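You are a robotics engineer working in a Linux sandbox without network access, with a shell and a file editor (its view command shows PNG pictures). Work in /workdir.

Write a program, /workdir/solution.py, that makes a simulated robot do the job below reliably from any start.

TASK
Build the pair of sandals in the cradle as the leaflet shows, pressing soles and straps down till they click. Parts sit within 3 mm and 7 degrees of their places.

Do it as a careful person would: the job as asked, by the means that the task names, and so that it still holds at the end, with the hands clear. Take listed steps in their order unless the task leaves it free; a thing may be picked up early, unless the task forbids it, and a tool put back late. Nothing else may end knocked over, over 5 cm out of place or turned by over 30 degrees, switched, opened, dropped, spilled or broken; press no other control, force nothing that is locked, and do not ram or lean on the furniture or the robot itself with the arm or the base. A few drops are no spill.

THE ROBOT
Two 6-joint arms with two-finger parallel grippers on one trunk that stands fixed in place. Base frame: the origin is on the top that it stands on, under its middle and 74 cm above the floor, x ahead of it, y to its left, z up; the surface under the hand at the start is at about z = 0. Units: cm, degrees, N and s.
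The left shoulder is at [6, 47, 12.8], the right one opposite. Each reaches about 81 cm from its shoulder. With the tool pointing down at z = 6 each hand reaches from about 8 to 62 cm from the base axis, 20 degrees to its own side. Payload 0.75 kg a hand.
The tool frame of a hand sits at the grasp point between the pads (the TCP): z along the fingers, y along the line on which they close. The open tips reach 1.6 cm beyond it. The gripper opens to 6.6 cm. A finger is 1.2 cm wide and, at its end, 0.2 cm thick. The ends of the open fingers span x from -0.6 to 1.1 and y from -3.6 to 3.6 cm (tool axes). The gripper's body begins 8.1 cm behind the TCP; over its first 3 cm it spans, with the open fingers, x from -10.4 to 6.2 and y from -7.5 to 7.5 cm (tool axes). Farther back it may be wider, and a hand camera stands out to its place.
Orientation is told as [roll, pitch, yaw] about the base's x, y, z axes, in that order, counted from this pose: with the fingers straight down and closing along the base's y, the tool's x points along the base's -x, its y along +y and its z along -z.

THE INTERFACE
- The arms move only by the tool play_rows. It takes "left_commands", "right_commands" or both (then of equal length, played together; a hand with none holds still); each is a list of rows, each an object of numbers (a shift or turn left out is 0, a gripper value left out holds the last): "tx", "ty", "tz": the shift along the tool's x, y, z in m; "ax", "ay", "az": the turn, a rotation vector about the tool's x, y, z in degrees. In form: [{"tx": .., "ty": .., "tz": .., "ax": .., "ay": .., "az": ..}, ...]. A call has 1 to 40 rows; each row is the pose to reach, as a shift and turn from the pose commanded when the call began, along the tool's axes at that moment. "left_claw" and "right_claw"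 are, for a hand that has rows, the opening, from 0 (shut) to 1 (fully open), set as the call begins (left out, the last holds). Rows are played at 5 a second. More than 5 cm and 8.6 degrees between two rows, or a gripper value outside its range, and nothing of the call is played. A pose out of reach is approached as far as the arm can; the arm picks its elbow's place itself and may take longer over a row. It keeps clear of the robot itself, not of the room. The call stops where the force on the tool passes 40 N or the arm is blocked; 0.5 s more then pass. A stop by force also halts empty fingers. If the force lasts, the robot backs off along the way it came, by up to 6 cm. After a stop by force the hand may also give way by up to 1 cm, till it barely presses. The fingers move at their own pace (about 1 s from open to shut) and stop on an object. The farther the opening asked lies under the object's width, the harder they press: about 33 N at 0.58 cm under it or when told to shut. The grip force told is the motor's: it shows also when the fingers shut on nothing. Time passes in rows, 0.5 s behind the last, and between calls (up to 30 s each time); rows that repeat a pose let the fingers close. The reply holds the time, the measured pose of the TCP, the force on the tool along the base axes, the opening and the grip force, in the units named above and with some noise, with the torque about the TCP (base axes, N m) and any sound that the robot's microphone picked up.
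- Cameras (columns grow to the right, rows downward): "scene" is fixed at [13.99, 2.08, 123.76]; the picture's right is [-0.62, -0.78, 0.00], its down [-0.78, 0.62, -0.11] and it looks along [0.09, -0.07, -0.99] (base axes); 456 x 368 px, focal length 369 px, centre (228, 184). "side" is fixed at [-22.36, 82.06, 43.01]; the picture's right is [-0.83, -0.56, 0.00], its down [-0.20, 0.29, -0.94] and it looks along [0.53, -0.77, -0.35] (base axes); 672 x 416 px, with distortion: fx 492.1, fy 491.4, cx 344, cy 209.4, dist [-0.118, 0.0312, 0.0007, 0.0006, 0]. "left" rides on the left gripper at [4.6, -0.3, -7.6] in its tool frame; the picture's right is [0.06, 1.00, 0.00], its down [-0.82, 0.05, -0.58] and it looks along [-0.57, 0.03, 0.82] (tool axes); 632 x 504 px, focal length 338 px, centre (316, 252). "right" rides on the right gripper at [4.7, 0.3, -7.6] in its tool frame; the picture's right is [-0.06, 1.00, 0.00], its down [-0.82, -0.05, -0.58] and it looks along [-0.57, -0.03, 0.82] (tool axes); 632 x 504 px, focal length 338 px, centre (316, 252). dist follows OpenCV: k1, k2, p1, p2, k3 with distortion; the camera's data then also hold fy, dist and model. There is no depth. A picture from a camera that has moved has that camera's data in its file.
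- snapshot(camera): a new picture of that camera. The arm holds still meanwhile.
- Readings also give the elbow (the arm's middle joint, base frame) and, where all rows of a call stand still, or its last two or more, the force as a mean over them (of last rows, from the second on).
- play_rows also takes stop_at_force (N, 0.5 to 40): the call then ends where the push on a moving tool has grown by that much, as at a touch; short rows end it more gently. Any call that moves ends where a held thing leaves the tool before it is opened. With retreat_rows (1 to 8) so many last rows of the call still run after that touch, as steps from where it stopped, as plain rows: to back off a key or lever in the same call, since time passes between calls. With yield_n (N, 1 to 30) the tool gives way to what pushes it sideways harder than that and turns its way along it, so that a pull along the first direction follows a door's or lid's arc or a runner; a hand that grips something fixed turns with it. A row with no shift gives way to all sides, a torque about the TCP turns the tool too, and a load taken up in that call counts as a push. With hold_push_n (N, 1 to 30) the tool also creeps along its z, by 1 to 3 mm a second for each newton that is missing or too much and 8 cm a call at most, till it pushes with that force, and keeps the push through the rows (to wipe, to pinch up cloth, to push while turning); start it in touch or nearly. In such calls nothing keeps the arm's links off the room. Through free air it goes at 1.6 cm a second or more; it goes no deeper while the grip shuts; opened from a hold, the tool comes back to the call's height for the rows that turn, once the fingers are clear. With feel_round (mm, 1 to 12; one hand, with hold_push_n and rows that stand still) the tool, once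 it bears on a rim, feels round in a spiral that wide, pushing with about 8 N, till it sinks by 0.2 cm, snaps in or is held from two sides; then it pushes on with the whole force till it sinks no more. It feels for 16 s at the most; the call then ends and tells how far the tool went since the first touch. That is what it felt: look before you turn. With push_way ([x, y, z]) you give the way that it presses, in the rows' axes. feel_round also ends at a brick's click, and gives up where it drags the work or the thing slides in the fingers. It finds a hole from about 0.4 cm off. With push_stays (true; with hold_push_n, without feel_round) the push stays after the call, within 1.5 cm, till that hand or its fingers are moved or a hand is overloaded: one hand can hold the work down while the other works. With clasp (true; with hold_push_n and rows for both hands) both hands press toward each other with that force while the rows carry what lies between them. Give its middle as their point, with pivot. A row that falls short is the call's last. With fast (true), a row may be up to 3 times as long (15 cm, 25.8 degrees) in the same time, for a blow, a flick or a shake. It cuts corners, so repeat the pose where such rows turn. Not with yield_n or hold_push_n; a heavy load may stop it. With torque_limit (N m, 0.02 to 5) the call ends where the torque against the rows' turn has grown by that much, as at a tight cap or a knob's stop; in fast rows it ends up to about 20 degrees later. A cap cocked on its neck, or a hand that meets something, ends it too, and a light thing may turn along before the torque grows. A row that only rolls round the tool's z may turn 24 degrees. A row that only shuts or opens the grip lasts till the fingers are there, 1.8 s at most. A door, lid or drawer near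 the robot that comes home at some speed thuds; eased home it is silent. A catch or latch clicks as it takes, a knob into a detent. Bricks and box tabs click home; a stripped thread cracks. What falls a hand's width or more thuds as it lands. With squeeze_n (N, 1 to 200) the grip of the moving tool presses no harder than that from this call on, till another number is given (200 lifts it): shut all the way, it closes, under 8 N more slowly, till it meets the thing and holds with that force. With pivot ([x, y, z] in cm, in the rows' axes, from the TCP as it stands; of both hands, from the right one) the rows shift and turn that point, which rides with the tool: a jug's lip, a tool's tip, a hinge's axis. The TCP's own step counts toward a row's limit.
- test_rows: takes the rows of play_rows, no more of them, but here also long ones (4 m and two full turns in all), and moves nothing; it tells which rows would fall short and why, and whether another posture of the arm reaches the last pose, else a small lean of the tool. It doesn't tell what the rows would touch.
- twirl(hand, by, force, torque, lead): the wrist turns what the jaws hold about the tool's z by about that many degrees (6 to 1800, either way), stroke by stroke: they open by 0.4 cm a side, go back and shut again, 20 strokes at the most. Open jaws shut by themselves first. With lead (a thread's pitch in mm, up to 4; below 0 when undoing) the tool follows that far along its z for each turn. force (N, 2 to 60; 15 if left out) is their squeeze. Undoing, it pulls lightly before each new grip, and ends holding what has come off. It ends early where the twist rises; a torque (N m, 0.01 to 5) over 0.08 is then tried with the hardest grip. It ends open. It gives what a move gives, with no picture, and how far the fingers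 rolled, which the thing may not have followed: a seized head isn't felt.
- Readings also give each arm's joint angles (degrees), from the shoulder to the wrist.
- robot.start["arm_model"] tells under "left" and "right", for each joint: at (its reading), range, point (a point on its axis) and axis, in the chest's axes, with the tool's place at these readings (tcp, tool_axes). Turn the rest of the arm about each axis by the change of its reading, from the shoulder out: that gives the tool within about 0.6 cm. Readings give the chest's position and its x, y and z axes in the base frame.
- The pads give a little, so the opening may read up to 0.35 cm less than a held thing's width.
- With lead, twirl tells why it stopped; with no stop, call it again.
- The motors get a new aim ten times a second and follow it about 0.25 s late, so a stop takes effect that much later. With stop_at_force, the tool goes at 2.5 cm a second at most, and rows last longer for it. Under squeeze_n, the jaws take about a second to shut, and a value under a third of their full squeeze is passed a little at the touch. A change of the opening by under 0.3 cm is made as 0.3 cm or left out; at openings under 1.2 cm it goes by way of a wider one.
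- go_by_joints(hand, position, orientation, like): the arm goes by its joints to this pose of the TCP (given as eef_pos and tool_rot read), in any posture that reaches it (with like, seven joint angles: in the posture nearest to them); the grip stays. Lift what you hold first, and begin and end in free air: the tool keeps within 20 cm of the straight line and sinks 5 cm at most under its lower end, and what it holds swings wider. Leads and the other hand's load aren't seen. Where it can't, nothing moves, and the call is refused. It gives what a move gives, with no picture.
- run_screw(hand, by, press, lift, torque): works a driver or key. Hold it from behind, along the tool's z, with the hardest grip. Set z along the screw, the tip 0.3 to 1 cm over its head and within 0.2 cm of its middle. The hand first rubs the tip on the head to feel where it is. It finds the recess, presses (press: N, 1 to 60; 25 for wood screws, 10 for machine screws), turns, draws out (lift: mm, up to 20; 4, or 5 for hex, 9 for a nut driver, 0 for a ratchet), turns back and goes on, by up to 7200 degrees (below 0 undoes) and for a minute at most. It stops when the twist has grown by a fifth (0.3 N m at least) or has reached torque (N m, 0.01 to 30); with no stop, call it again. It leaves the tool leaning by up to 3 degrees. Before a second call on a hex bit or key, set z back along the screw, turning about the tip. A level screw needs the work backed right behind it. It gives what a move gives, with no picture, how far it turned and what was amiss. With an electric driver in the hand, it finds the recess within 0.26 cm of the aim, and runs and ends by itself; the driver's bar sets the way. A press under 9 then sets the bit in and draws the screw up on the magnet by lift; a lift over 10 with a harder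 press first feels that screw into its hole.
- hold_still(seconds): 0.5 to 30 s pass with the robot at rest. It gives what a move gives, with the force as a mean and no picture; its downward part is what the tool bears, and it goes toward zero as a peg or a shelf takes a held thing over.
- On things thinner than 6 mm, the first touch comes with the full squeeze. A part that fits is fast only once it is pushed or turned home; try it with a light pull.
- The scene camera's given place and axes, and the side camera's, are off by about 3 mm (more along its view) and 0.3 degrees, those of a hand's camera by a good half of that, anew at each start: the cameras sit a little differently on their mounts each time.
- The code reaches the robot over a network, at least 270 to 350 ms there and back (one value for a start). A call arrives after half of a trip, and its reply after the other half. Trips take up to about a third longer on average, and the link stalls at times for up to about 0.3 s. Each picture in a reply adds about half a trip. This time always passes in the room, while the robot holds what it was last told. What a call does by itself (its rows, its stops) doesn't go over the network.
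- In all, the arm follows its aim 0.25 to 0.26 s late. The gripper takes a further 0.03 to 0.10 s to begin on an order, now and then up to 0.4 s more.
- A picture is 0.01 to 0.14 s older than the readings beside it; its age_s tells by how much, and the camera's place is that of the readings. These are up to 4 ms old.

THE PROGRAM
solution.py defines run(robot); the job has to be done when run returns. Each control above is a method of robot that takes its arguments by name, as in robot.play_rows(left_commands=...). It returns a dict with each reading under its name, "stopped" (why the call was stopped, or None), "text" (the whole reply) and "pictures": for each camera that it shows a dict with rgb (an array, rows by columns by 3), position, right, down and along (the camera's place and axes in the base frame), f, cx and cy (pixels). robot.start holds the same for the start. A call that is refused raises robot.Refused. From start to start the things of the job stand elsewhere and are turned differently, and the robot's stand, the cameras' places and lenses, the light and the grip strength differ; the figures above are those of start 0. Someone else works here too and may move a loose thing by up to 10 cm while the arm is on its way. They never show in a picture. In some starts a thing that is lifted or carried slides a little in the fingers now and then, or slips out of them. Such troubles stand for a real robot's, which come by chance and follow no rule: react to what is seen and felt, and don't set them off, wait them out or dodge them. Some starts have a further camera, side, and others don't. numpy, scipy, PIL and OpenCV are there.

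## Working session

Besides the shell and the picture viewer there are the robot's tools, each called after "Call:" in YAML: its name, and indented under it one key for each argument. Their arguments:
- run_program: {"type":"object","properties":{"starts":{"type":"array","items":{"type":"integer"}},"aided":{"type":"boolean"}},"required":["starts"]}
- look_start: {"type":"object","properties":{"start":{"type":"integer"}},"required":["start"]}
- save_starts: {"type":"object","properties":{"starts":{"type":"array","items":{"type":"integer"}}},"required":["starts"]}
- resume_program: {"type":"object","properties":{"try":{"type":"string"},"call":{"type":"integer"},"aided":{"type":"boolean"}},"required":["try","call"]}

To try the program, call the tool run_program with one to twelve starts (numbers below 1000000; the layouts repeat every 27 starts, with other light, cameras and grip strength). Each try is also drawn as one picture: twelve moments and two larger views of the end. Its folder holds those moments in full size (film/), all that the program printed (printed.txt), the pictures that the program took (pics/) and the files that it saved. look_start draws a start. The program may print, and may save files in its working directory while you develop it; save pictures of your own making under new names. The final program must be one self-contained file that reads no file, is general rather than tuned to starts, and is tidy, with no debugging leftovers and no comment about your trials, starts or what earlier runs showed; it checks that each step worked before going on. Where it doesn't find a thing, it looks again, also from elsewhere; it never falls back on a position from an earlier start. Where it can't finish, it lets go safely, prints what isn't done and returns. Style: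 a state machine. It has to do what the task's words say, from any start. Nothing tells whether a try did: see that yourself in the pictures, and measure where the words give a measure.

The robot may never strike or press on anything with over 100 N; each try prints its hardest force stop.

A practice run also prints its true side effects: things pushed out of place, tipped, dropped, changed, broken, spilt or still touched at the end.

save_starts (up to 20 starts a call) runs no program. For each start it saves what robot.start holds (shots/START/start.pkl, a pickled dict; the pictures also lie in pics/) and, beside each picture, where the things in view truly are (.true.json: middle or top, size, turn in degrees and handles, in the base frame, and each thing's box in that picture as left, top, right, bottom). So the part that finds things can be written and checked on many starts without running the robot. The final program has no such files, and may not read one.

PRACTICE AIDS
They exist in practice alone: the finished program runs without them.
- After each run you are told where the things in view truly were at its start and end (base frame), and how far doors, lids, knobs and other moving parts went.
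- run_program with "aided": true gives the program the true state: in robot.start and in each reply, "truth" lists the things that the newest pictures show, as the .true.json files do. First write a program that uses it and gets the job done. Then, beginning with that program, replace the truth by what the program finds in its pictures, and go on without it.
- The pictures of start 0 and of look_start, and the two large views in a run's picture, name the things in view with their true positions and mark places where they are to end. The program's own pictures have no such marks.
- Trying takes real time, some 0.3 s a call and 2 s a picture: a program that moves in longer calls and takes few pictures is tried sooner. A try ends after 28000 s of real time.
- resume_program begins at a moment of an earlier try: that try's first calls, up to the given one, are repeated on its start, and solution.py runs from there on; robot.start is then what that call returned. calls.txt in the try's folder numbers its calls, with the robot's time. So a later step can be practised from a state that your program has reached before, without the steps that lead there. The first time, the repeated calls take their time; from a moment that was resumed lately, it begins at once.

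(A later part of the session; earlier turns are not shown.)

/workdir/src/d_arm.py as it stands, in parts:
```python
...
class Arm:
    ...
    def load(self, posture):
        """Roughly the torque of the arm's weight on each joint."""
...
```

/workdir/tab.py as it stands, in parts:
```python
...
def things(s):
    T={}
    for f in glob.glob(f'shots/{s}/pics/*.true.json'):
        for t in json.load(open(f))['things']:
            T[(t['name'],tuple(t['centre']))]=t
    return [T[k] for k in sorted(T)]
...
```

```bash
cd /workdir; cat src/a_geometry.py src/b_shapes.py
```

```text
"""Builds the pair of sandals in the cradle, in the order of the leaflet.

Lengths are in cm and angles in degrees. A pose is a 4 x 4 matrix.
"""
import itertools
from dataclasses import dataclass, field

import cv2
import numpy as np
from numpy.linalg import inv, norm
from scipy.interpolate import CubicSpline
from scipy.optimize import least_squares
from scipy.spatial.transform import Rotation


class Trouble(Exception):
    """A step didn't work out."""


# ------------------------------------------------------------------ geometry

X, Y, Z = 0, 1, 2


def spin(axis, degrees):
    angle = np.radians(degrees)
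    i, j = (axis + 1) % 3, (axis + 2) % 3
    pose = np.zeros(np.shape(angle) + (4, 4))
    pose[..., 3, 3] = pose[..., axis, axis] = 1
    pose[..., i, i] = pose[..., j, j] = np.cos(angle)
    pose[..., j, i], pose[..., i, j] = np.sin(angle), -np.sin(angle)
    return pose


def shift(x=0.0, y=0.0, z=0.0):
    pose = np.tile(np.eye(4), np.broadcast(x, y, z).shape + (1, 1))
    pose[..., X, 3], pose[..., Y, 3], pose[..., Z, 3] = x, y, z
    return pose


def to_pose(step):
    """The pose for six numbers: a shift and a rotation vector."""
    pose = shift(*step[:3])
    pose[:3, :3] = cv2.Rodrigues(np.radians(step[3:]))[0]
    return pose


def to_step(pose):
    return np.r_[pose[:3, 3], Rotation.from_matrix(pose[:3, :3]).as_rotvec(degrees=True)]


def put(pose, points):
    moved = np.asarray(points, float) @ np.swapaxes(pose[..., :3, :3], -1, -2)
    return moved + (pose[..., None, :3, 3] if np.ndim(points) > 1 else pose[..., :3, 3])


def raised(pose, height):
    return shift(z=height) @ pose


def apart(first, second):
    """The distance and the angle between two poses."""
    step = to_step(inv(first) @ second)
    return norm(step[:3]), norm(step[3:])


def unit(vectors):
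    return vectors / np.maximum(norm(vectors, axis=-1, keepdims=True), 1e-12)


def grid(*axes):
    return np.stack(np.meshgrid(*axes, indexing="ij"), -1).reshape(-1, len(axes))


DOWN = spin(Y, 180)
from a_geometry import *
# -------------------------------------------------------------------- shapes

WHITE, CORK, BROWN, BLUE, YELLOW, ORANGE, RED, BENCH, GREY = range(9)


def circle(x, y, radius, count=24):
    angle = np.arange(count) * 2 * np.pi / count
    return np.c_[x + radius * np.cos(angle), y + radius * np.sin(angle)]


def box(x, y, half_x, half_y):
    return np.array([[-1, -1], [1, -1], [1, 1], [-1, 1]]) * [half_x, half_y] + [x, y]


def level(ring, z):
    return np.c_[ring, np.broadcast_to(z, len(ring))]


def spline(points, count, closed=False):
    """Points along a smooth curve, and the normals to their right."""
    points = np.r_[points, points[:1]] if closed else points
    curve = CubicSpline(np.arange(len(points)), points, bc_type="periodic" if closed else "not-a-knot")
    along = np.linspace(0, len(points) - 1, count, endpoint=not closed)
    return curve(along), unit(curve(along, 1))[:, ::-1] * [1, -1]


class Shape:
    """A body made of prisms, with points along its edges and the two faces that meet at each."""

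    def __init__(self, paint):
        self.paint, self.prisms, self.solids = paint, [], []
        self.edges, self.cloud = np.zeros((0, 4, 3)), np.zeros((0, 3))

    def add_edges(self, starts, ends, faces, others, frame):
        counts = np.round(norm(ends - starts, axis=1) / 0.3 + 0.25).astype(int)
        which = np.repeat(np.arange(len(starts)), counts)
        part = np.concatenate([(np.arange(count) + 0.5) / max(count, 1) for count in counts])[:, None]
        edges = np.stack([starts[which] + (ends - starts)[which] * part, unit(ends - starts)[which],
                          faces[which], others[which]], 1) @ frame[:3, :3].T
        self.edges = np.r_[self.edges, edges]

    def add_walls(self, rings, frame=np.eye(4), hole=False, foot=True):
        """Adds the edges of a wall that runs through rings, from the lowest up."""
        rings = np.array(rings)
        if (cv2.contourArea(rings[0, :, :2].astype("f4"), True) > 0) == hole:
            rings = rings[:, ::-1]
        ahead = np.roll(rings, -1, 1)
        walls = unit(np.cross((ahead - rings)[:-1] + (ahead - rings)[1:], np.diff(rings, axis=0)))
        top = np.tile([0, 0, 1.0], (rings.shape[1], 1))
        faces = [-top, *walls, top]
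        for k in range(0 if foot else 1, len(rings)):
            self.add_edges(rings[k], ahead[k], faces[k + 1], faces[k], frame)
        for k in range(len(walls) if foot and not hole else 0):
            self.add_edges(rings[k], rings[k + 1], walls[k], np.roll(walls[k], 1, 0), frame)

    def add_mark(self, ring, z):
        top = np.tile([0, 0, 1.0], (len(ring), 1))
        self.add_edges(level(ring, z), level(np.roll(ring, -1, 0), z), top, top, np.eye(4))

    def add_solid(self, ring, low, high, frame=np.eye(4), holes=()):
        self.prisms.append([put(frame, np.array([level(r, low), level(r, high)])) for r in (ring, *holes)])
        first, last = np.r_[ring.min(0) - 0.05, np.min(low)], np.r_[ring.max(0) + 0.05, np.max(high)]
        mask = np.zeros(np.ceil((last - first) * 40).astype(int)[1::-1] + 1, np.uint8)
        cv2.fillPoly(mask, [np.round((r - first[:2]) * 640).astype(np.int32) for r in (ring, *holes)], 1, shift=4)
        inside = np.argwhere(mask[::8, ::8])[:, ::-1] / 5 + first[:2]
        heights = np.linspace(first[Z], last[Z], 2 if len(inside) > 600 else int((last - first)[Z] / 0.22) + 2)
        self.cloud = np.r_[self.cloud, put(frame, np.concatenate([level(np.r_[inside, ring], z) for z in heights]))]
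        self.solids.append((inv(frame), first, last, cv2.erode(mask, np.ones((3, 3), np.uint8)) > 0))

    def add_prism(self, ring, low, high, frame=np.eye(4), holes=(), foot=True):
        for outline in (ring, *holes):
            self.add_walls([level(outline, low), level(outline, high)], frame, outline is not ring, foot)
        self.add_solid(ring, low, high, frame, holes)

    def hides(self, eye, points):
        """Which of the points the body hides from the eye, all in its own axes."""
        hidden = np.zeros(len(points), bool)
        for frame, first, last, mask in self.solids:
            start = put(frame, eye)
            rays = put(frame, points) - start + 1e-9
            walls = (np.array([first, last])[:, None] - start) / rays
            enter, leave = np.maximum(walls.min(0).max(1), 0), np.minimum(walls.max(0).min(1), 1)
            k = np.flatnonzero((leave > enter) & ~hidden)
            if len(k):
                count = int(np.clip(((leave - enter)[k] * norm(rays[k, :2], axis=1)).max() / 0.12, 3, 48))
                spots = start[:2] + np.linspace(enter[k], leave[k], count)[..., None] * rays[k, :2]
                cells = np.rint((spots - first[:2]) * 40).astype(int).clip(0, np.array(mask.shape[::-1]) - 1)
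                hidden[k] = mask[cells[..., Y], cells[..., X]].any(0)
        return hidden

    def draw(self, canvas, project, pose):
        """Fills the body's silhouette."""
        for prism in self.prisms:
            rings = [np.round(np.clip(project(put(pose, ends)), -4000, 4000) * 16).astype(np.int32) for ends in prism]
            for end in (0, 1):
                cv2.fillPoly(canvas, [ring[end] for ring in rings], 1, shift=4)
            low, high = rings[0]
            for wall in np.stack([low, high, np.roll(high, 1, 0), np.roll(low, 1, 0)], 1):
                cv2.fillConvexPoly(canvas, wall, 1, shift=4)
        return canvas


# The left sole, toes toward +x; the right one is its mirror image.
SOLE = np.array([
    [-8.576, -0.048], [-8.019, -1.504], [-6.85, -2.236], [-5.42, -2.43], [-3.925, -2.36], [-2.022, -2.294],
    [-0.712, -2.347], [0.845, -2.672], [2.741, -3.212], [4.037, -3.364], [5.351, -3.331], [6.95, -2.8],
    [8.177, -1.674], [8.576, -0.132], [8.049, 1.37], [6.958, 2.434], [5.706, 3.072], [4.133, 3.363],
    [2.423, 3.329], [1.031, 3.116], [-0.622, 2.831], [-2.043, 2.698], [-3.832, 2.628], [-5.084, 2.604],
    [-6.732, 2.382], [-8.097, 1.511]])
# The pairs of slots: middle x and y, half the distance between the two, length.
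SLOTS = {"heel strap": (-3.946, 0.14, 2.02, 1.508), "ankle strap": (-0.68, 0.215, 2.052, 1.707),
         "middle strap": (2.242, 0.181, 2.542, 1.707), "toe strap": (5.164, -0.113, 2.601, 1.707)}
# The middle line of an arched strap, as y and z from the top of a leg to the crown.
ARCHES = {"toe strap": [(2.601, 1.578), (2.534, 2.317), (2.17, 3.093), (1.277, 3.702), (0, 3.872)],
          "middle strap": [(2.542, 1.832), (2.484, 2.8), (2.103, 3.767), (1.229, 4.466), (0, 4.643)],
          "ankle strap": [(2.052, 1.906), (2.162, 3.283), (1.905, 4.526), (1.153, 5.387), (0, 5.625)]}
LOOP = [(-0.67, 2.024), (-1.807, 1.93), (-3.009, 1.636), (-4.0, 0.905), (-4.341, 0)]
PLATE, OUTSOLE, MIDSOLE, FOOTBED = 1.17, 0.88, 1.4, 0.7
POCKET, PEGS = (-6.27, 0.05), ((-1.99, 0.05), (6.88, 0.05))
ACROSS = spin(Z, 90) @ spin(X, 90)


def make_outsole(side):
    shape = Shape(WHITE)
    shape.add_prism(spline(SOLE, 78, True)[0] * [1, side], 0, OUTSOLE)
    for x, y in PEGS:
        shape.add_solid(circle(x, y * side, 0.33, 8), OUTSOLE, OUTSOLE + 0.65)
    return shape


def make_midsole(side):
    shape = Shape(CORK)
    shape.add_prism(spline(SOLE, 78, True)[0] * [1, side], 0, MIDSOLE)
    shape.add_solid(circle(PEGS[1][X], PEGS[1][Y] * side, 0.28, 8), MIDSOLE, MIDSOLE + 0.4)
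    shape.add_mark(circle(*POCKET, 1.21) * [1, side], MIDSOLE)
    for (x, y, half, length), way in itertools.product(SLOTS.values(), (-1, 1)):
        shape.add_mark(box(x, y * side + way * half, length / 2, 0.185), MIDSOLE)
    return shape


def make_footbed(side):
    curve, normals = spline(SOLE, 104, True)
    curve = curve - 0.05 * normals
    rims = []
    for way, rim in ((-1, curve[:53]), (1, np.r_[curve[52:], curve[:1]][::-1])):
        points = rim
        for x, y, half, length in SLOTS.values():
            rear, front = x - length / 2 - 0.06, x + length / 2 + 0.06
            outer, inner = np.interp([rear, front], *rim.T), y + way * (half - 0.245)
            notch = [(rear, outer[0]), (rear, inner), (front, inner), (front, outer[1])]
            points = np.r_[points[points[:, X] < rear - 0.1], notch, points[points[:, X] > front + 0.1]]
        rims.append(points)
    shape = Shape(BROWN)
    shape.add_prism(np.r_[rims[0], rims[1][-2:0:-1]] * [1, side], 0, FOOTBED, holes=[circle(*POCKET, 1.23) * [1, side]])
    return shape


def make_cushion():
    shape = Shape(BLUE)
    shape.add_walls([level(circle(0, 0, r), z) for r, z in ((1.05, 0), (1.167, 0.14), (1.167, 1.41), (1.04, 1.57))])
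    shape.add_solid(circle(0, 0, 1.11), 0.05, 1.52)
    return shape


def arch(name, count):
    half = np.array(ARCHES[name])
    return spline(np.r_[half, half[-2::-1] * [-1, 1]], count)


def make_arch(name, paint):
    line, normals = arch(name, 25)
    half = line[0, 0]
    line = np.r_[[(half, 0), (half, 0.26)], line, [(-half, 0.26), (-half, 0)]]
    normals = np.r_[[(1, 0)] * 3, normals[1:-1], [(-1, 0)] * 3] * np.r_[0.06, [0.14] * 27, 0.06][:, None]
    width = np.tile(np.r_[0.62, [0.775] * 27, 0.62], 2)
    shape = Shape(paint)
    shape.add_prism(np.r_[line + normals, (line - normals)[::-1]], -width, width, ACROSS)
    return shape


def loop(count):
    return spline(np.r_[LOOP, np.array(LOOP)[-2::-1] * [1, -1]], count)


def make_heel_strap():
    shape = Shape(RED)
    width = np.array([0.49, 0.67, 0.67, 0.67, 0.67, 0.49])
    for y in (-2.024, 2.024):
        post = np.c_[y + np.array([0.055, 0.133, 0.133, -0.133, -0.133, -0.055]), [0, 0.29, 5.15, 5.15, 0.29, 0]]
        shape.add_prism(post, -width, width, ACROSS)
    line, normals = loop(21)
    shape.add_prism(np.r_[line + 0.128 * normals, (line - 0.128 * normals)[::-1]], 3.9, 5.09)
    return shape


def seat(side):
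    return shift(-0.016, 5.549 * side, PLATE)


def make_cradle():
    shape = Shape(GREY)
    shape.add_prism(box(0, 0, 10.406, 10.957), 0, PLATE)
    for x, y in box(0, 0, 9.518, 9.989):
        shape.add_mark(circle(x, y, 0.465, 10), PLATE + 0.03)
    curve, normals = spline(SOLE, 500, True)
    for side, (first, last) in itertools.product((1, -1), ((-50, 54), (200, 291))):
        k = np.linspace(first, last, 20).round().astype(int)
        wall = np.r_[curve[k] + 0.575 * normals[k], (curve[k] + 0.109 * normals[k])[::-1]] * [1, side]
        shape.add_prism(wall + seat(side)[:2, 3], PLATE, PLATE + 0.5, foot=False)
    return shape


def make_rack(side):
    shape = Shape(CORK)
    shape.add_prism(box(0, 0, 1.675, 16.4), 0, 1.38)
    shape.add_prism(box(-4.26, 4.1 * side, 0.43, 0.58), 0, 4.12)
    shape.add_prism(box(-2.75, 4.1 * side, 1.08, 0.58), 0, 0.54)
    for y in (-14.36, -10.244, -6.65, -1.545, 2.081, 6.112, 9.679, 14.89):
        shape.add_mark(box(0, y * side, 0.82, 0.187), 1.38)
    return shape


CRADLE = make_cradle()
RACKS = {side: make_rack(side) for side in (1, -1)}

# The hand as convex pieces, in tool axes. A finger's y counts from its pad.
FINGERTIP = np.array([[0.78, 0.03, 1.85], [-0.22, 0, 1.77], [-2.146, 0.537, -3.5], [1.526, 2.069, -2.2]])
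FINGER = [np.r_[FINGERTIP, [[-2.5, 0.62, -4.5], [-2.5, 2.6, -4.5], [2.3, 0.5, -2.9], [1.75, 2.5, -3.0]]],
          np.r_[[(x, y, z) for x, z in circle(1.85, -3.75, 1.05, 10) for y in (0.5, 2.65)],
                grid([-2.4, 2.1], [0.6, 2.7], [-4.4, -5.6])]]
BODY = [grid([-2.4, 2.4], [-6, 6], [-7.8, -5.6]), grid([-2.4, 3.2], [-7.5, 7.5], [-10.6, -7.8]),
        grid([3, 6.3], [-1.6, 1.6], [-10, -6.8]), grid([-2.8, 2.8], [-3, 3], [-22.5, -10.6]),
        np.array([(x, y, z) for x, z in ((-9.2, -8.2), (-10.5, -11.5), (-6.6, -13.3), (-2, -12.5), (-5, -10))
                  for y in (-2.4, 2.4)])]
PAD = np.array([0.28, 0, 1.3])


def fingers(points, opening):
    """The same points on both fingers."""
    points = points + [0, opening / 2, 0]
    return np.array([points, points * [1, -1, 1]])
```

```bash
cd /workdir; cat src/c_vision.py src/d_arm.py
```

```text
from b_shapes import *
# -------------------------------------------------------------------- vision


class View:
    """A picture with the pose of its camera."""

    def __init__(self, picture):
        self.focal, self.centre = picture["f"], np.array([picture["cx"], picture["cy"]]) - 0.5
        self.camera = shift(*picture["position"])
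        self.camera[:3, :3] = Rotation.from_matrix(np.c_[picture["right"], picture["down"], picture["along"]]).as_matrix()
        self.image = cv2.GaussianBlur(np.asarray(picture["rgb"], "f4"), (0, 0), 0.6)
        self.blocked = np.zeros(self.image.shape[:2], bool)

    def pixels(self, points):
        """Where points in the camera's axes show."""
        return points[..., :2] / np.maximum(points[..., 2:], 0.3) * self.focal + self.centre

    def project(self, points):
        return self.pixels(put(inv(self.camera), points))

    def shows(self, pixels):
        size = np.array(self.blocked.shape[::-1])
        cells = np.rint(pixels).astype(int).clip(0, size - 1)
        return ((pixels > 4) & (pixels < size - 5)).all(-1) & ~self.blocked[cells[..., Y], cells[..., X]]

    def block(self, points):
        """Marks the picture as hidden behind the hull of these points, given in the camera's axes."""
        mask = np.zeros(self.blocked.shape, np.uint8)
        cv2.fillConvexPoly(mask, cv2.convexHull(np.clip(self.pixels(points), -4000, 4000).astype(np.int32)), 1)
        self.blocked |= cv2.dilate(mask, np.ones((7, 7), np.uint8)) > 0

    def from_above(self, image, xs, ys, height):
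        """The image as it falls on a level plane, with rows along x and columns along y."""
        pixels = self.project(level(grid(xs, ys), height)).reshape(len(xs), len(ys), 2)
        return cv2.remap(image, pixels.astype("f4"), None, cv2.INTER_LINEAR)

    def outline(self, shape, pose, others):
        """The edge points of a shape that show, with their pixels, normals and weights. Poses are in the camera's axes."""
        points, along, face, other = np.swapaxes(shape.edges, 0, 1)
        sight = unit(inv(pose)[:3, 3] - points)
        front, behind = (sight * face).sum(1), (sight * other).sum(1)
        rim, mark = front * behind < 0, (face == other).all(1) & (face[:, Z] == 1)
        crease = (front > 0) & (behind > 0) & (((face * other).sum(1) < 0.6) | mark)
        seen = put(pose, points)
        k = np.flatnonzero((rim | crease) & (seen[:, Z] > 2) & self.shows(self.pixels(seen)))
        k = k[::len(k) // 500 + 1]
        outside = put(pose, points[k] + 0.04 * unit(face[k] + other[k]) + 0.05 * sight[k])
        free = np.abs((sight[k] * along[k]).sum(1)) < 0.95
        for body, place in others:
            free &= ~body.hides(inv(place)[:3, 3], put(inv(place), outside))
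        k = k[free]
        pixels = self.pixels(seen[k])
        normals = unit(self.pixels(put(pose, points[k] + 0.05 * along[k])) - pixels)[:, ::-1] * [1, -1]
        return points[k], pixels, normals, np.where(rim[k] | mark[k], 1, 0.4)

    def nearest_edges(self, pixels, normals, reach):
        """How far along each normal the picture has an edge; NaN where it has none."""
        if not len(pixels):
            return np.zeros(0)
        steps = np.arange(-reach - 1, reach + 1.01, 0.5)
        lines = pixels[:, None] + steps[:, None] * normals[:, None]
        colours = sum(cv2.remap(self.image, (lines + side * normals[:, None, ::-1] * [1, -1]).astype("f4"), None,
                                cv2.INTER_LINEAR, borderMode=cv2.BORDER_REPLICATE) for side in (-1, 0, 1)) / 3
        change = colours[:, 2:] - colours[:, :-2]
        strength = np.sqrt(change.mean(2) ** 2 + 4 * change.var(2))
        before, here, after = strength[:, :-2], strength[:, 1:-1], strength[:, 2:]
        share = here / (strength.max(1, keepdims=True) + 1e-6)
        peaks = (here > before) & (here >= after) & (here > 4) & (share > 0.25)
        places = steps[2:-2] + 0.25 * (before - after) / np.minimum(before - 2 * here + after, -1e-6)
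        best = np.where(peaks, (np.abs(places) + 0.5) / (share + 1e-6), np.inf).argmin(1)
        return np.where(peaks, places, np.nan)[np.arange(len(best)), best]

    def swivel(self, bodies, reach=56):
        """The turn of the camera that best lays the edges of these bodies on the picture."""
        scene = [(shape, inv(self.camera) @ pose) for shape, pose in bodies]
        _, pixels, normals, _ = map(np.concatenate, zip(*(self.outline(shape, pose, scene) for shape, pose in scene)))
        soft = cv2.GaussianBlur(self.image, (0, 0), 1.8).mean(2)
        slopes = np.dstack([cv2.Sobel(soft, -1, 1, 0), cv2.Sobel(soft, -1, 0, 1)]) * ~self.blocked[..., None] / 8
        every = len(pixels) // 350 + 1
        rays = level((pixels[::every] - self.centre) / self.focal, 1)

        def best_of(turns):
            turned = rays @ Rotation.from_rotvec(turns, degrees=True).as_matrix()
            cells = np.rint(self.pixels(turned)).astype(int).clip(0, np.array(soft.shape[::-1]) - 1)
            across = np.abs((slopes[cells[..., Y], cells[..., X]] * normals[::every]).sum(-1))
            scores = np.minimum(across, 8).sum(1)
            return scores.max(), turns[scores.argmax()]

        pans = np.degrees(np.arange(-reach, reach + 1, 3) / self.focal)
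        turn = max((best_of(grid(pans, pans, [roll])) for roll in np.arange(-9, 9.1, 1.5)), key=lambda found: found[0])[1]
        return to_pose(np.r_[0, 0, 0, best_of(turn + grid(*[np.linspace(-0.6, 0.6, 7)] * 3))[1]])


def settle(misses, guess, slack, scale, rounds=3):
    """Robust least squares: guess is improved so that misses(guess) gets small, each number within its slack of 0."""
    for _ in range(rounds):
        errors, weights = misses(guess)
        slopes = np.array([misses(guess + nudge)[0] - errors for nudge in np.diag(slack * 0.02)]) / 0.02
        weighted = slopes * weights / (1 + (errors / scale) ** 2) ** 2
        guess = guess - slack * np.linalg.solve(weighted @ slopes.T + np.eye(len(slack)), weighted @ errors + guess / slack)
    return guess


def align(views, scenes, slack, reaches, guess=None, fitted=None):
    """Fits numbers to the edges in the views.

    scenes(numbers) gives for each view a list of shapes with their poses in the camera's axes. The first `fitted`
    of them are fitted; the rest only hide. Returns the numbers and, per view, how many edge points show and fit.
    """
    slack = np.asarray(slack, float)
    guess = np.zeros(len(slack)) if guess is None else guess
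    for reach in reaches:
        matches = []
        for i, (view, scene) in enumerate(zip(views, scenes(guess))):
            for j, (shape, pose) in enumerate(scene[:fitted]):
                points, pixels, normals, weights = view.outline(shape, pose, scene)
                offsets = view.nearest_edges(pixels, normals, reach)
                targets = (pixels * normals).sum(1) + np.nan_to_num(offsets)
                matches.append((i, j, points, normals, targets, weights * np.isfinite(offsets)))
        owners, weights = np.concatenate([[m[0]] * len(m[2]) for m in matches]), np.concatenate([m[5] for m in matches])

        def misses(numbers):
            placed = scenes(numbers)
            return np.concatenate([(views[i].pixels(put(placed[i][j][1], points)) * normals).sum(1) - targets
                                   for i, j, points, normals, targets, _ in matches]), weights * 0.5

        guess = settle(misses, guess, slack, 0.4 * reach + 0.2)
    good = (np.abs(misses(guess)[0]) < 1.2) & (weights > 0)
    return guess, np.array([((owners == i).sum(), good[owners == i].sum()) for i in range(len(views))])


def fit_lens(view, told, opening):
    """Where the hand's camera sits in the tool's axes, from the edges of the open fingers."""
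    lines = ((0, 1, np.linspace(0.2, 0.8, 8)), (1, 2, np.linspace(0.04, 0.85, 25)), (0, 3, np.linspace(0.04, 0.6, 18)))
    points, ahead = (fingers(np.concatenate([FINGERTIP[a] + np.outer(parts + more, FINGERTIP[b] - FINGERTIP[a])
                                             for a, b, parts in lines]), opening).reshape(-1, 3) for more in (0, 0.02))

    def seen(numbers, what):
        return view.pixels(put(inv(told @ to_pose(numbers)), what))

    guess = np.zeros(6)
    for reach in (18, 12, 8, 4, 2):
        pixels = seen(guess, points)
        normals = unit(seen(guess, ahead) - pixels)[:, ::-1] * [1, -1]
        offsets = view.nearest_edges(pixels, normals, reach)
        found = np.isfinite(offsets) & view.shows(pixels)

        def misses(numbers):
            return ((seen(numbers, points) - pixels) * normals).sum(1) - np.nan_to_num(offsets), found

        guess = settle(misses, guess, np.array([0.2, 0.2, 0.3, 0.12, 0.12, 0.12]), 0.6 * reach)
    return told @ to_pose(guess), (found & (np.abs(misses(guess)[0]) < 1.2)).mean()
from a_geometry import *
# ---------------------------------------------------------------------- arms

LOWEST = np.array([-165, -95, 12, -150, 14, -168])
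HIGHEST = np.array([165, 66, 168, 150, 121, 168])
SAG = np.array([0, 0.095, 0.115, 0.25, 0, 0])
PLAY = np.array([0.25, 0.15, 0, 0.19, 0.13, 0.3])
PLAY_PER_LOAD = np.array([0, 0.045, 0.076, 0, 0, 0])


class Link:
    """The robot, with its last readings and what it has heard."""

    def __init__(self, robot):
        self.robot, self.readings, self.clicks = robot, robot.start, 0

    def call(self, control, **arguments):
        try:
            reply = getattr(self.robot, control)(**arguments)
        except self.robot.Refused as refusal:
            raise Trouble(f"{control} was refused: {refusal}") from None
        if control != "snapshot":
            self.readings = reply
        self.clicks += any(word in str(reply.get("heard")) for word in ("snap", "click"))
        return reply


class Stopped(Trouble):
    """The robot ended a move early."""


class Arm:
    """One arm. A posture is six joint angles as the motors read them."""

    def __init__(self, link, hand):
        self.link, self.hand = link, hand
        self.side = 1 if hand == "left" else -1
        self.shoulder = np.array([6, 47 * self.side, 12.8])
        self.errors = np.zeros(14)
        self.lens = None
        self.command = None

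    def reading(self, name):
        return self.link.readings[f"{self.hand}_{name}"]

    def links(self, posture):
        """The frames of the six joints and of the tool, along the last axis but two."""
        q = np.moveaxis(posture, -1, 0)
        steps = (shift(*self.shoulder) @ spin(Z, q[0]), spin(Y, q[1]), shift(6, 0, 30) @ spin(Y, q[2] - 90),
                 shift(30) @ spin(X, q[3]), spin(Y, q[4]), spin(X, q[5]), shift(19.97) @ spin(Y, 90))
        return np.stack(list(itertools.accumulate(steps, np.matmul)), -3)

    def nominal(self, posture):
        return self.links(posture)[..., 6, :, :]

    def load(self, posture):
        """Roughly the torque of the arm's weight on each joint."""
        frames = self.links(posture)
        at = frames[..., :6, :3, 3]
        axes = np.stack([frames[..., j, :3, k] for j, k in enumerate((Z, Y, Y, X, Y, X))], -2)
        weights = ((0.139, at[..., 2, :]), (0.072, at[..., 3, :]), (0.12, put(frames[..., 6, :, :], [-1, 0, -12])))
        return sum(mass * np.cross(axes, point[..., None, :] - at)[..., Z] * (np.arange(6) < carriers)
                   for (mass, point), carriers in zip(weights, (2, 3, 6)))

    def bend(self, posture, errors):
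        return errors[:6] + np.r_[0, errors[6], errors[7] - 0.065, 0, 0, 0] * self.load(posture)

    def tool(self, posture, errors=None):
        """Where the tool truly is at this posture."""
        errors = self.errors if errors is None else errors
        return self.nominal(posture + self.bend(posture, errors)) @ to_pose(errors[8:])

    def invert(self, pose):
        """The joint angles for a nominal pose; NaN where it is out of reach."""
        wrist = pose[..., :3, 3] - 19.97 * pose[..., :3, Z] - self.shoulder
        upper, reach = np.hypot(6, 30), norm(wrist, axis=-1)
        reach = np.where(reach < upper + 29.9, reach, np.nan)
        crook = np.degrees(np.arctan2(6, 30))
        base = np.degrees(np.arctan2(wrist[..., Y], wrist[..., X]))
        lift = np.degrees(np.arccos(wrist[..., Z] / reach) - np.arccos((36 + reach ** 2) / (2 * upper * reach))) - crook
        elbow = 180 + crook - np.degrees(np.arccos((1836 - reach ** 2) / (60 * upper)))
        rest = spin(Y, 90 - lift - elbow) @ spin(Z, -base) @ pose @ spin(Y, -90)
        wrist = np.degrees([np.arctan2(rest[..., 1, 0], -rest[..., 2, 0]), np.arccos(np.clip(rest[..., 0, 0], -1, 1)),
                            np.arctan2(rest[..., 0, 1], rest[..., 0, 2])])
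        return np.stack([base, lift, elbow, *wrist], -1)

    def solve(self, pose):
        """The posture that truly puts the tool at this pose."""
        posture = self.invert(pose @ inv(to_pose(self.errors[8:])))
        return posture - self.bend(posture, self.errors)

    def told_pose(self):
        roll, pitch, yaw = self.reading("tool_rot")
        return shift(*self.reading("eef_pos")) @ spin(Z, yaw) @ spin(Y, pitch) @ spin(X, roll) @ DOWN

    @property
    def posture(self):
        """The joint readings, sharpened by the finer reading of the tool's pose."""
        q = np.delete(self.reading("joint angles"), 2) * [-self.side, 1, 1, -self.side, 1, -self.side]
        poses = self.nominal(q + np.r_[np.zeros((1, 6)), 0.1 * np.eye(6)])
        weight = np.array([3, 3, 3, 1, 1, 1])
        back = inv(poses[0])
        slopes = np.array([to_step(back @ pose) * weight / 0.1 for pose in poses[1:]])
        return q + np.linalg.solve(slopes @ slopes.T + np.eye(6), slopes @ (to_step(back @ self.told_pose()) * weight))

    @property
    def pose(self):
        return self.tool(self.posture)

    def lead(self, posture, way):
        """What to command so that soft, sticking joints that move this way arrive at the posture."""
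        load = self.load(posture)
        return posture + SAG * load + way * (PLAY + PLAY_PER_LOAD * np.abs(load))

    def anchor(self):
        """Makes the commanded pose known. The hand must be in free air."""
        self.command = self.lead(self.posture, 0)
        pose = self.nominal(self.command)
        angles = Rotation.from_matrix((pose @ DOWN)[:3, :3]).as_euler("xyz", degrees=True)
        self.link.call("go_by_joints", hand=self.hand, position=pose[:3, 3].tolist(), orientation=angles.tolist())

    def play(self, commands, opening=None, **options):
        """Plays commanded postures as rows."""
        rows = [self.command]
        for command in commands:
            distance, angle = apart(self.nominal(rows[-1]), self.nominal(command))
            count = int(max(distance / 4, angle / 7, np.abs(command - rows[-1]).max() / 7)) + 1
            rows += list(np.linspace(rows[-1], command, count + 1)[1:])
        if opening is not None:
            options[f"{self.hand}_claw"] = float(np.clip(opening / 6.6, 0, 1))
        for first in range(1, len(rows), 40):
            batch = np.array(rows[first:first + 40])
            steps = [to_step(pose) / [100, 100, 100, 1, 1, 1] for pose in inv(self.nominal(self.command)) @ self.nominal(batch)]
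            options[f"{self.hand}_commands"] = [dict(zip(("tx", "ty", "tz", "ax", "ay", "az"), step.tolist())) for step in steps]
            stopped = self.link.call("play_rows", **options)["stopped"]
            self.command = self.posture if stopped else batch[-1]
            if stopped:
                raise Stopped(stopped)

    def follow(self, postures, opening=None):
        if np.isnan(postures).any():
            raise Trouble("a pose is out of reach")
        last, commands = self.posture, []
        way = np.sign(self.command - self.lead(last, 0))
        for posture in postures:
            way = np.where(np.abs(posture - last) > 0.02, np.sign(posture - last), way)
            commands.append(self.lead(posture, way))
            last = posture
        self.play(commands, opening)

    def straight(self, start, goal, pace):
        step = to_step(inv(start) @ goal)
        count = int(max(norm(step[:3]) / pace, norm(step[3:]) / 6)) + 1
        return self.solve(np.array([start @ to_pose(step * (k + 1) / count) for k in range(count)]))

    def line(self, goal, pace=1.5, opening=None):
        self.follow(self.straight(self.pose, goal, pace), opening)

    def sink(self, depth, pace=0.3):
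        """Lowers the command straight down, leaving each joint's lead as it is."""
        pose, count = self.pose, int(abs(depth) / pace) + 1
        postures = self.solve(raised(pose, -np.linspace(0, depth, count + 1)))
        if np.isnan(postures).any():
            raise Trouble("a pose is out of reach")
        self.play(self.command + postures[1:] - postures[0])

    def close_in(self, goal, point, tolerance):
        """Brings a point of the tool to where it is at goal, from above and with no joint turning back on the way."""
        end = self.solve(goal)
        step = self.solve(raised(goal, 0.5)) - end
        backward = np.array([put(self.tool(end + nudge), point)[X] for nudge in np.eye(6)]) < put(goal, point)[X]
        way = np.where(np.abs(step) > 0.06, np.sign(step), np.where(backward, 1, -1))
        step = way * np.maximum(np.abs(step), 0.3)
        for _ in range(5):
            self.follow([end + k * step for k in (4, 3, 2)])
            for k in (1, 0):
                move = -way * np.maximum(-way * (end + k * step - self.posture), 0)
                self.play([self.command + move / 2, self.command + move])
            miss = put(self.pose, point) - put(goal, point)
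            if norm(miss[:2] / tolerance) < 1:
                break
        return miss

    def grip(self, opening, force=200):
        self.play([self.command] * 7, opening, squeeze_n=force)
        return self.reading("opening")
```

```bash
cd /workdir; cat dev/rig.py dev/sheet.py tab.py; cat solution.py
```

```text
import sys,pickle; sys.path[:0]=['/workdir/src']
from d_arm import *
import d_arm
np.set_printoptions(precision=2,suppress=True,linewidth=200)
class Rig(Link):
    def __init__(s,robot): super().__init__(robot); s.log=[]; s.n=0
    def call(s,c,**k):
        r=super().call(c,**k); s.n+=1
        if r.get('heard'): print('  heard',s.n,r['heard'])
        return r
    def snap(s,c,tag=''):
        r=s.call('snapshot',camera=c)
        s.log.append(dict(cam=c,tag=tag,pic=r['pictures'][c],read={k:v for k,v in s.readings.items() if k not in('pictures','text','truth')},truth=r.get('truth'))); return s.log[-1]
    def save(s): pickle.dump(s.log,open('log.pkl','wb'))
def cal0(b):
    Xs,m=pickle.load(open('/workdir/dev/cal0.pkl','rb')); out=[]
    for h in('left','right'):
        a=Arm(b,h); x=Xs[h]; s=-a.side; a.errors=np.r_[x[:6]*[s,1,1,s,1,s],x[7],x[8]+.065,x[12:]]; a.lens=m[h][1]; out.append(a)
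    return out
def swing(a,M,opening=None):
    q0=a.posture; q=a.solve(M); A=a.pose; n=int(max(np.abs(q-q0).max()/4,apart(A,M)[0]/2.5))+1
    P=a.tool(np.linspace(q0,q,n+1)[1:]); P[:,2,3]=np.maximum(P[:,2,3],min(A[2,3],M[2,3])); a.follow(a.solve(P),opening)
def say(a,tag,M):
    P=a.pose; print(a.link.n,tag,P[:3,3]-M[:3,3],to_step(P@inv(M))[3:],'F',a.reading('contact_force'),a.reading('opening'))
def tr(e,name,near=(0,0)):
    c=[t for t in e['truth'] if name in t['name']]
    return min(c,key=lambda t:norm(np.array(t['centre'][:2])-near[:2]))
def tell(e,name,near): t=tr(e,name,near); print('   ',t['name'],t['centre'],t['yaw'],t['tilt']); return t
def look(target,dist,az,el,roll=0):
    R=spin(Z,az)@spin(Y,-el)@spin(Z,roll)@spin(Y,35)@DOWN; c=np.array(target)-dist*R[:3,:3]@[-.57,0,.82]
    return shift(*(c-R[:3,:3]@[4.65,0,-7.6]))@R
import pickle,sys,cv2,numpy as np
def load(run): return pickle.load(open(f'/workdir/runs/{run}/log.pkl','rb'))
def sheet(L,ids,cols=3,scale=1.0,out='/workdir/pics/a.png'):
    ims=[]
    for i in ids:
        im=cv2.rotate(np.ascontiguousarray(L[i]['pic']['rgb'][...,::-1]),cv2.ROTATE_180)
        im=cv2.resize(im,(int(632*scale),int(504*scale)),interpolation=cv2.INTER_CUBIC if scale>1 else cv2.INTER_AREA)
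        cv2.putText(im,f"{i} {L[i]['tag']}",(5,20),0,0.6,(0,255,255),2); ims.append(im)
    while len(ims)%cols: ims.append(ims[0]*0)
    cv2.imwrite(out,np.vstack([np.hstack(ims[k:k+cols]) for k in range(0,len(ims),cols)]))
if __name__=='__main__':
    sheet(load(sys.argv[1]),eval(sys.argv[2]),int(sys.argv[3]),float(sys.argv[4]))
import json,glob,pickle,sys
def things(s):
    T={}
    for f in glob.glob(f'shots/{s}/pics/*.true.json'):
        for t in json.load(open(f))['things']:
            T[(t['name'],tuple(t['centre']))]=t
    return [T[k] for k in sorted(T)]
if __name__=='__main__':
  from collections import defaultdict
  D=defaultdict(list)
  for s in range(27):
    for t in things(s): D[t['name']].append((s,t))
  for n in D:
    print('==',n,len(D[n]), set(tuple(t['size']) for s,t in D[n]), set(k for s,t in D[n] for k in t))
    print('; '.join(f"{s}:{t['centre'][0]:.0f},{t['centre'][1]:.0f},{t['centre'][2]} y{t['yaw']:.0f}"+(f" t{t['tilt']}" if t['tilt'] not in (0,) or 'strap' in n else '') for s,t in D[n]))
import sys,pickle; sys.path.insert(0,'/workdir/dev')
from rig import *
from mod import seat
def run(robot):
    P,objs,_=pickle.load(open('/workdir/dev/ba4.pkl','rb')); O={o['n']:o['M'] for o in objs}
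    b=Rig(robot); L,R=cal0(b)
    try:
        S=O['cradle']@seat(P,1); SL=np.reshape(P['slots'],(4,4)); L.anchor()
        def strap(name,k,beta,roll,zg,sq,H0,xg=-.1):
            M=O[name]
            if name!='heel' and M[2,0]>0: M=M@spin(Z,180)
            G=shift(xg,0,zg)@spin(Y,-beta)@DOWN@spin(Z,roll)@shift(-.28,0,-1.3); back=lambda M,d:M@shift(z=-d)
            swing(L,shift(28,15,18)@DOWN); swing(L,raised(M@G,10),6.6); L.line(raised(M@G,3)); b.snap('left','pre'); print(L.close_in(raised(M@G,1.5),np.zeros(3),.2)); L.sink(1.5); say(L,'at',M@G)
            L.grip(0,sq); H=inv(L.pose)@M; H[1,3]=0
            L.line(raised(M@G,12)); b.snap('left','held')
            goal=S@shift(SL[k,0],SL[k,1],2.33+.7); D=goal@inv(H); swing(L,raised(D,8)); L.line(raised(D,2))
            e=b.snap('left','over'); t=tell(e,name,goal[:3,3]); f=tell(e,'left footbed',goal[:3,3])
            if name!='heel':
                d=np.array(t['centre'])-put(L.pose@H,[0,0,H0/2]); d2=np.array(f['centre'])-S[:3,3]; print('   off',d,d2); d=(d2-d)*[1,.6,0]; D=shift(*d)@D
            print('miss',L.close_in(raised(D,.25),H[:3,3],[.12,.06])); b.snap('left','near'); b.snap('right','near')
            for z in range(6):
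                L.sink(.6); say(L,'down',D)
                if L.reading('contact_force')[2]>14: break
            tell(b.snap('right','pushed'),name,goal[:3,3]); b.snap('left','pushed')
            if name=='heel':
                L.grip(0,200); n=b.clicks
                for i in range(4):
                    L.sink(.6); say(L,'push',D)
                    if b.clicks>n or L.reading('contact_force')[2]>33: break
                tell(b.snap('right','pushed'),name,goal[:3,3])
            A=L.pose; L.line(A); L.grip(L.reading('opening')+1.2); L.line(back(A,5)); tell(b.snap('right','free'),name,goal[:3,3]); L.line(raised(back(A,5),5))
            if name=='heel': return
            D=S@shift(SL[k,0],SL[k,1],2.33+H0-.8)@spin(X,-8)@DOWN@shift(-.28,0,-1.8); swing(L,raised(D,4),0); L.close_in(raised(D,.8),np.zeros(3),.15); n=b.clicks
            for i in range(9):
                L.sink(.7); say(L,'press',D)
                if b.clicks>n or L.reading('contact_force')[2]>33: break
            tell(b.snap('right','pressed'),name,goal[:3,3])
            L.line(raised(D,4))
        strap('ankle',1,50,0,3.4,15,5.8)
        strap('heel',0,-10,0,4.2,20,5.2,0)
    finally: b.save()
```

View /workdir/start0/pics/000_side.png

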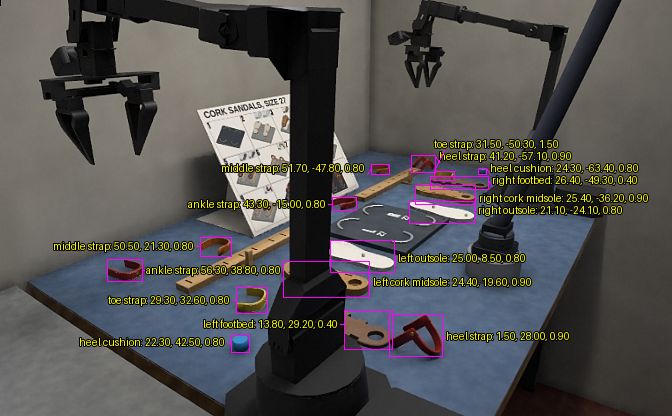

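```bash
cd /workdir; cat > dev/scenes.py <<'E'
import pickle,cv2,numpy as np,sys
ids=eval(sys.argv[1]); ims=[]
for s in ids:
    st=pickle.load(open(f'/workdir/shots/{s}/start.pkl','rb'))
    im=np.ascontiguousarray(st['pictures']['scene']['rgb'][...,::-1]); cv2.putText(im,str(s),(5,20),0,.6,(0,255,255),2); ims.append(im)
cv2.imwrite('/workdir/pics/a.png',np.vstack([np.hstack(ims[k:k+3]) for k in range(0,len(ims),3)]))
E
python3 dev/scenes.py "range(9)"; python3 - <<'E'
import sys; sys.path.insert(0,'/workdir')
import os; os.chdir('/workdir')
from tab import things
for t in things(0): print(t)
E
```

```text
{'name': 'ankle strap', 'centre': [43.3, -15.0, 0.8], 'size': [1.6, 4.7, 5.8], 'yaw': -165.0, 'tilt': 90, 'foot_top_z': [0.0, 1.6]}
{'name': 'ankle strap', 'centre': [56.3, 38.8, 0.8], 'size': [1.6, 4.7, 5.8], 'yaw': 138.0, 'tilt': 90, 'foot_top_z': [0.0, 1.6], 'box': [218, 208, 264, 257]}
{'name': 'heel cushion', 'centre': [22.3, 42.5, 0.8], 'size': [2.3, 2.3, 1.6], 'yaw': -6.0, 'tilt': 0, 'foot_top_z': [0.0, 1.6]}
{'name': 'heel cushion', 'centre': [24.3, -63.4, 0.8], 'size': [2.3, 2.3, 1.6], 'yaw': -152.0, 'tilt': 0, 'foot_top_z': [0.0, 1.6]}
{'name': 'heel strap', 'centre': [1.5, 28.0, 0.9], 'size': [5.2, 4.4, 5.2], 'yaw': 0.0, 'tilt': 45, 'foot_top_z': [-2.8, 4.5]}
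{'name': 'heel strap', 'centre': [41.2, -57.1, 0.9], 'size': [5.2, 4.4, 5.2], 'yaw': 57.0, 'tilt': 45, 'foot_top_z': [-2.8, 4.5]}
{'name': 'left cork midsole', 'centre': [24.4, 19.6, 0.9], 'size': [17.2, 6.8, 1.8], 'yaw': 5.0, 'tilt': 0, 'foot_top_z': [0.0, 1.8]}
{'name': 'left footbed', 'centre': [13.8, 29.2, 0.4], 'size': [17.1, 6.7, 0.7], 'yaw': -4.0, 'tilt': 0, 'foot_top_z': [0.0, 0.7]}
{'name': 'left outsole', 'centre': [25.0, 8.5, 0.8], 'size': [17.2, 6.8, 1.6], 'yaw': -3.0, 'tilt': 0, 'foot_top_z': [0.0, 1.6]}
{'name': 'middle strap', 'centre': [50.5, 21.3, 0.8], 'size': [1.6, 5.4, 4.8], 'yaw': 147.0, 'tilt': 90, 'foot_top_z': [0.0, 1.6], 'box': [44, 160, 89, 201]}
{'name': 'middle strap', 'centre': [51.7, -47.8, 0.8], 'size': [1.6, 5.4, 4.8], 'yaw': 104.0, 'tilt': 90, 'foot_top_z': [0.0, 1.6]}
{'name': 'right cork midsole', 'centre': [25.4, -36.2, 0.9], 'size': [17.2, 6.8, 1.8], 'yaw': -5.0, 'tilt': 0, 'foot_top_z': [0.0, 1.8]}
{'name': 'right footbed', 'centre': [26.4, -49.3, 0.4], 'size': [17.1, 6.7, 0.7], 'yaw': 5.0, 'tilt': 0, 'foot_top_z': [0.0, 0.7]}
{'name': 'right outsole', 'centre': [21.1, -24.1, 0.8], 'size': [17.2, 6.8, 1.6], 'yaw': 175.0, 'tilt': 0, 'foot_top_z': [0.0, 1.6]}
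{'name': 'toe strap', 'centre': [29.3, 32.6, 0.8], 'size': [1.6, 5.5, 4.0], 'yaw': 53.0, 'tilt': 90, 'foot_top_z': [0.0, 1.6]}
{'name': 'toe strap', 'centre': [31.5, -50.3, 1.5], 'size': [1.6, 5.5, 4.0], 'yaw': 58.0, 'tilt': 90, 'foot_top_z': [0.7, 2.3]}
```

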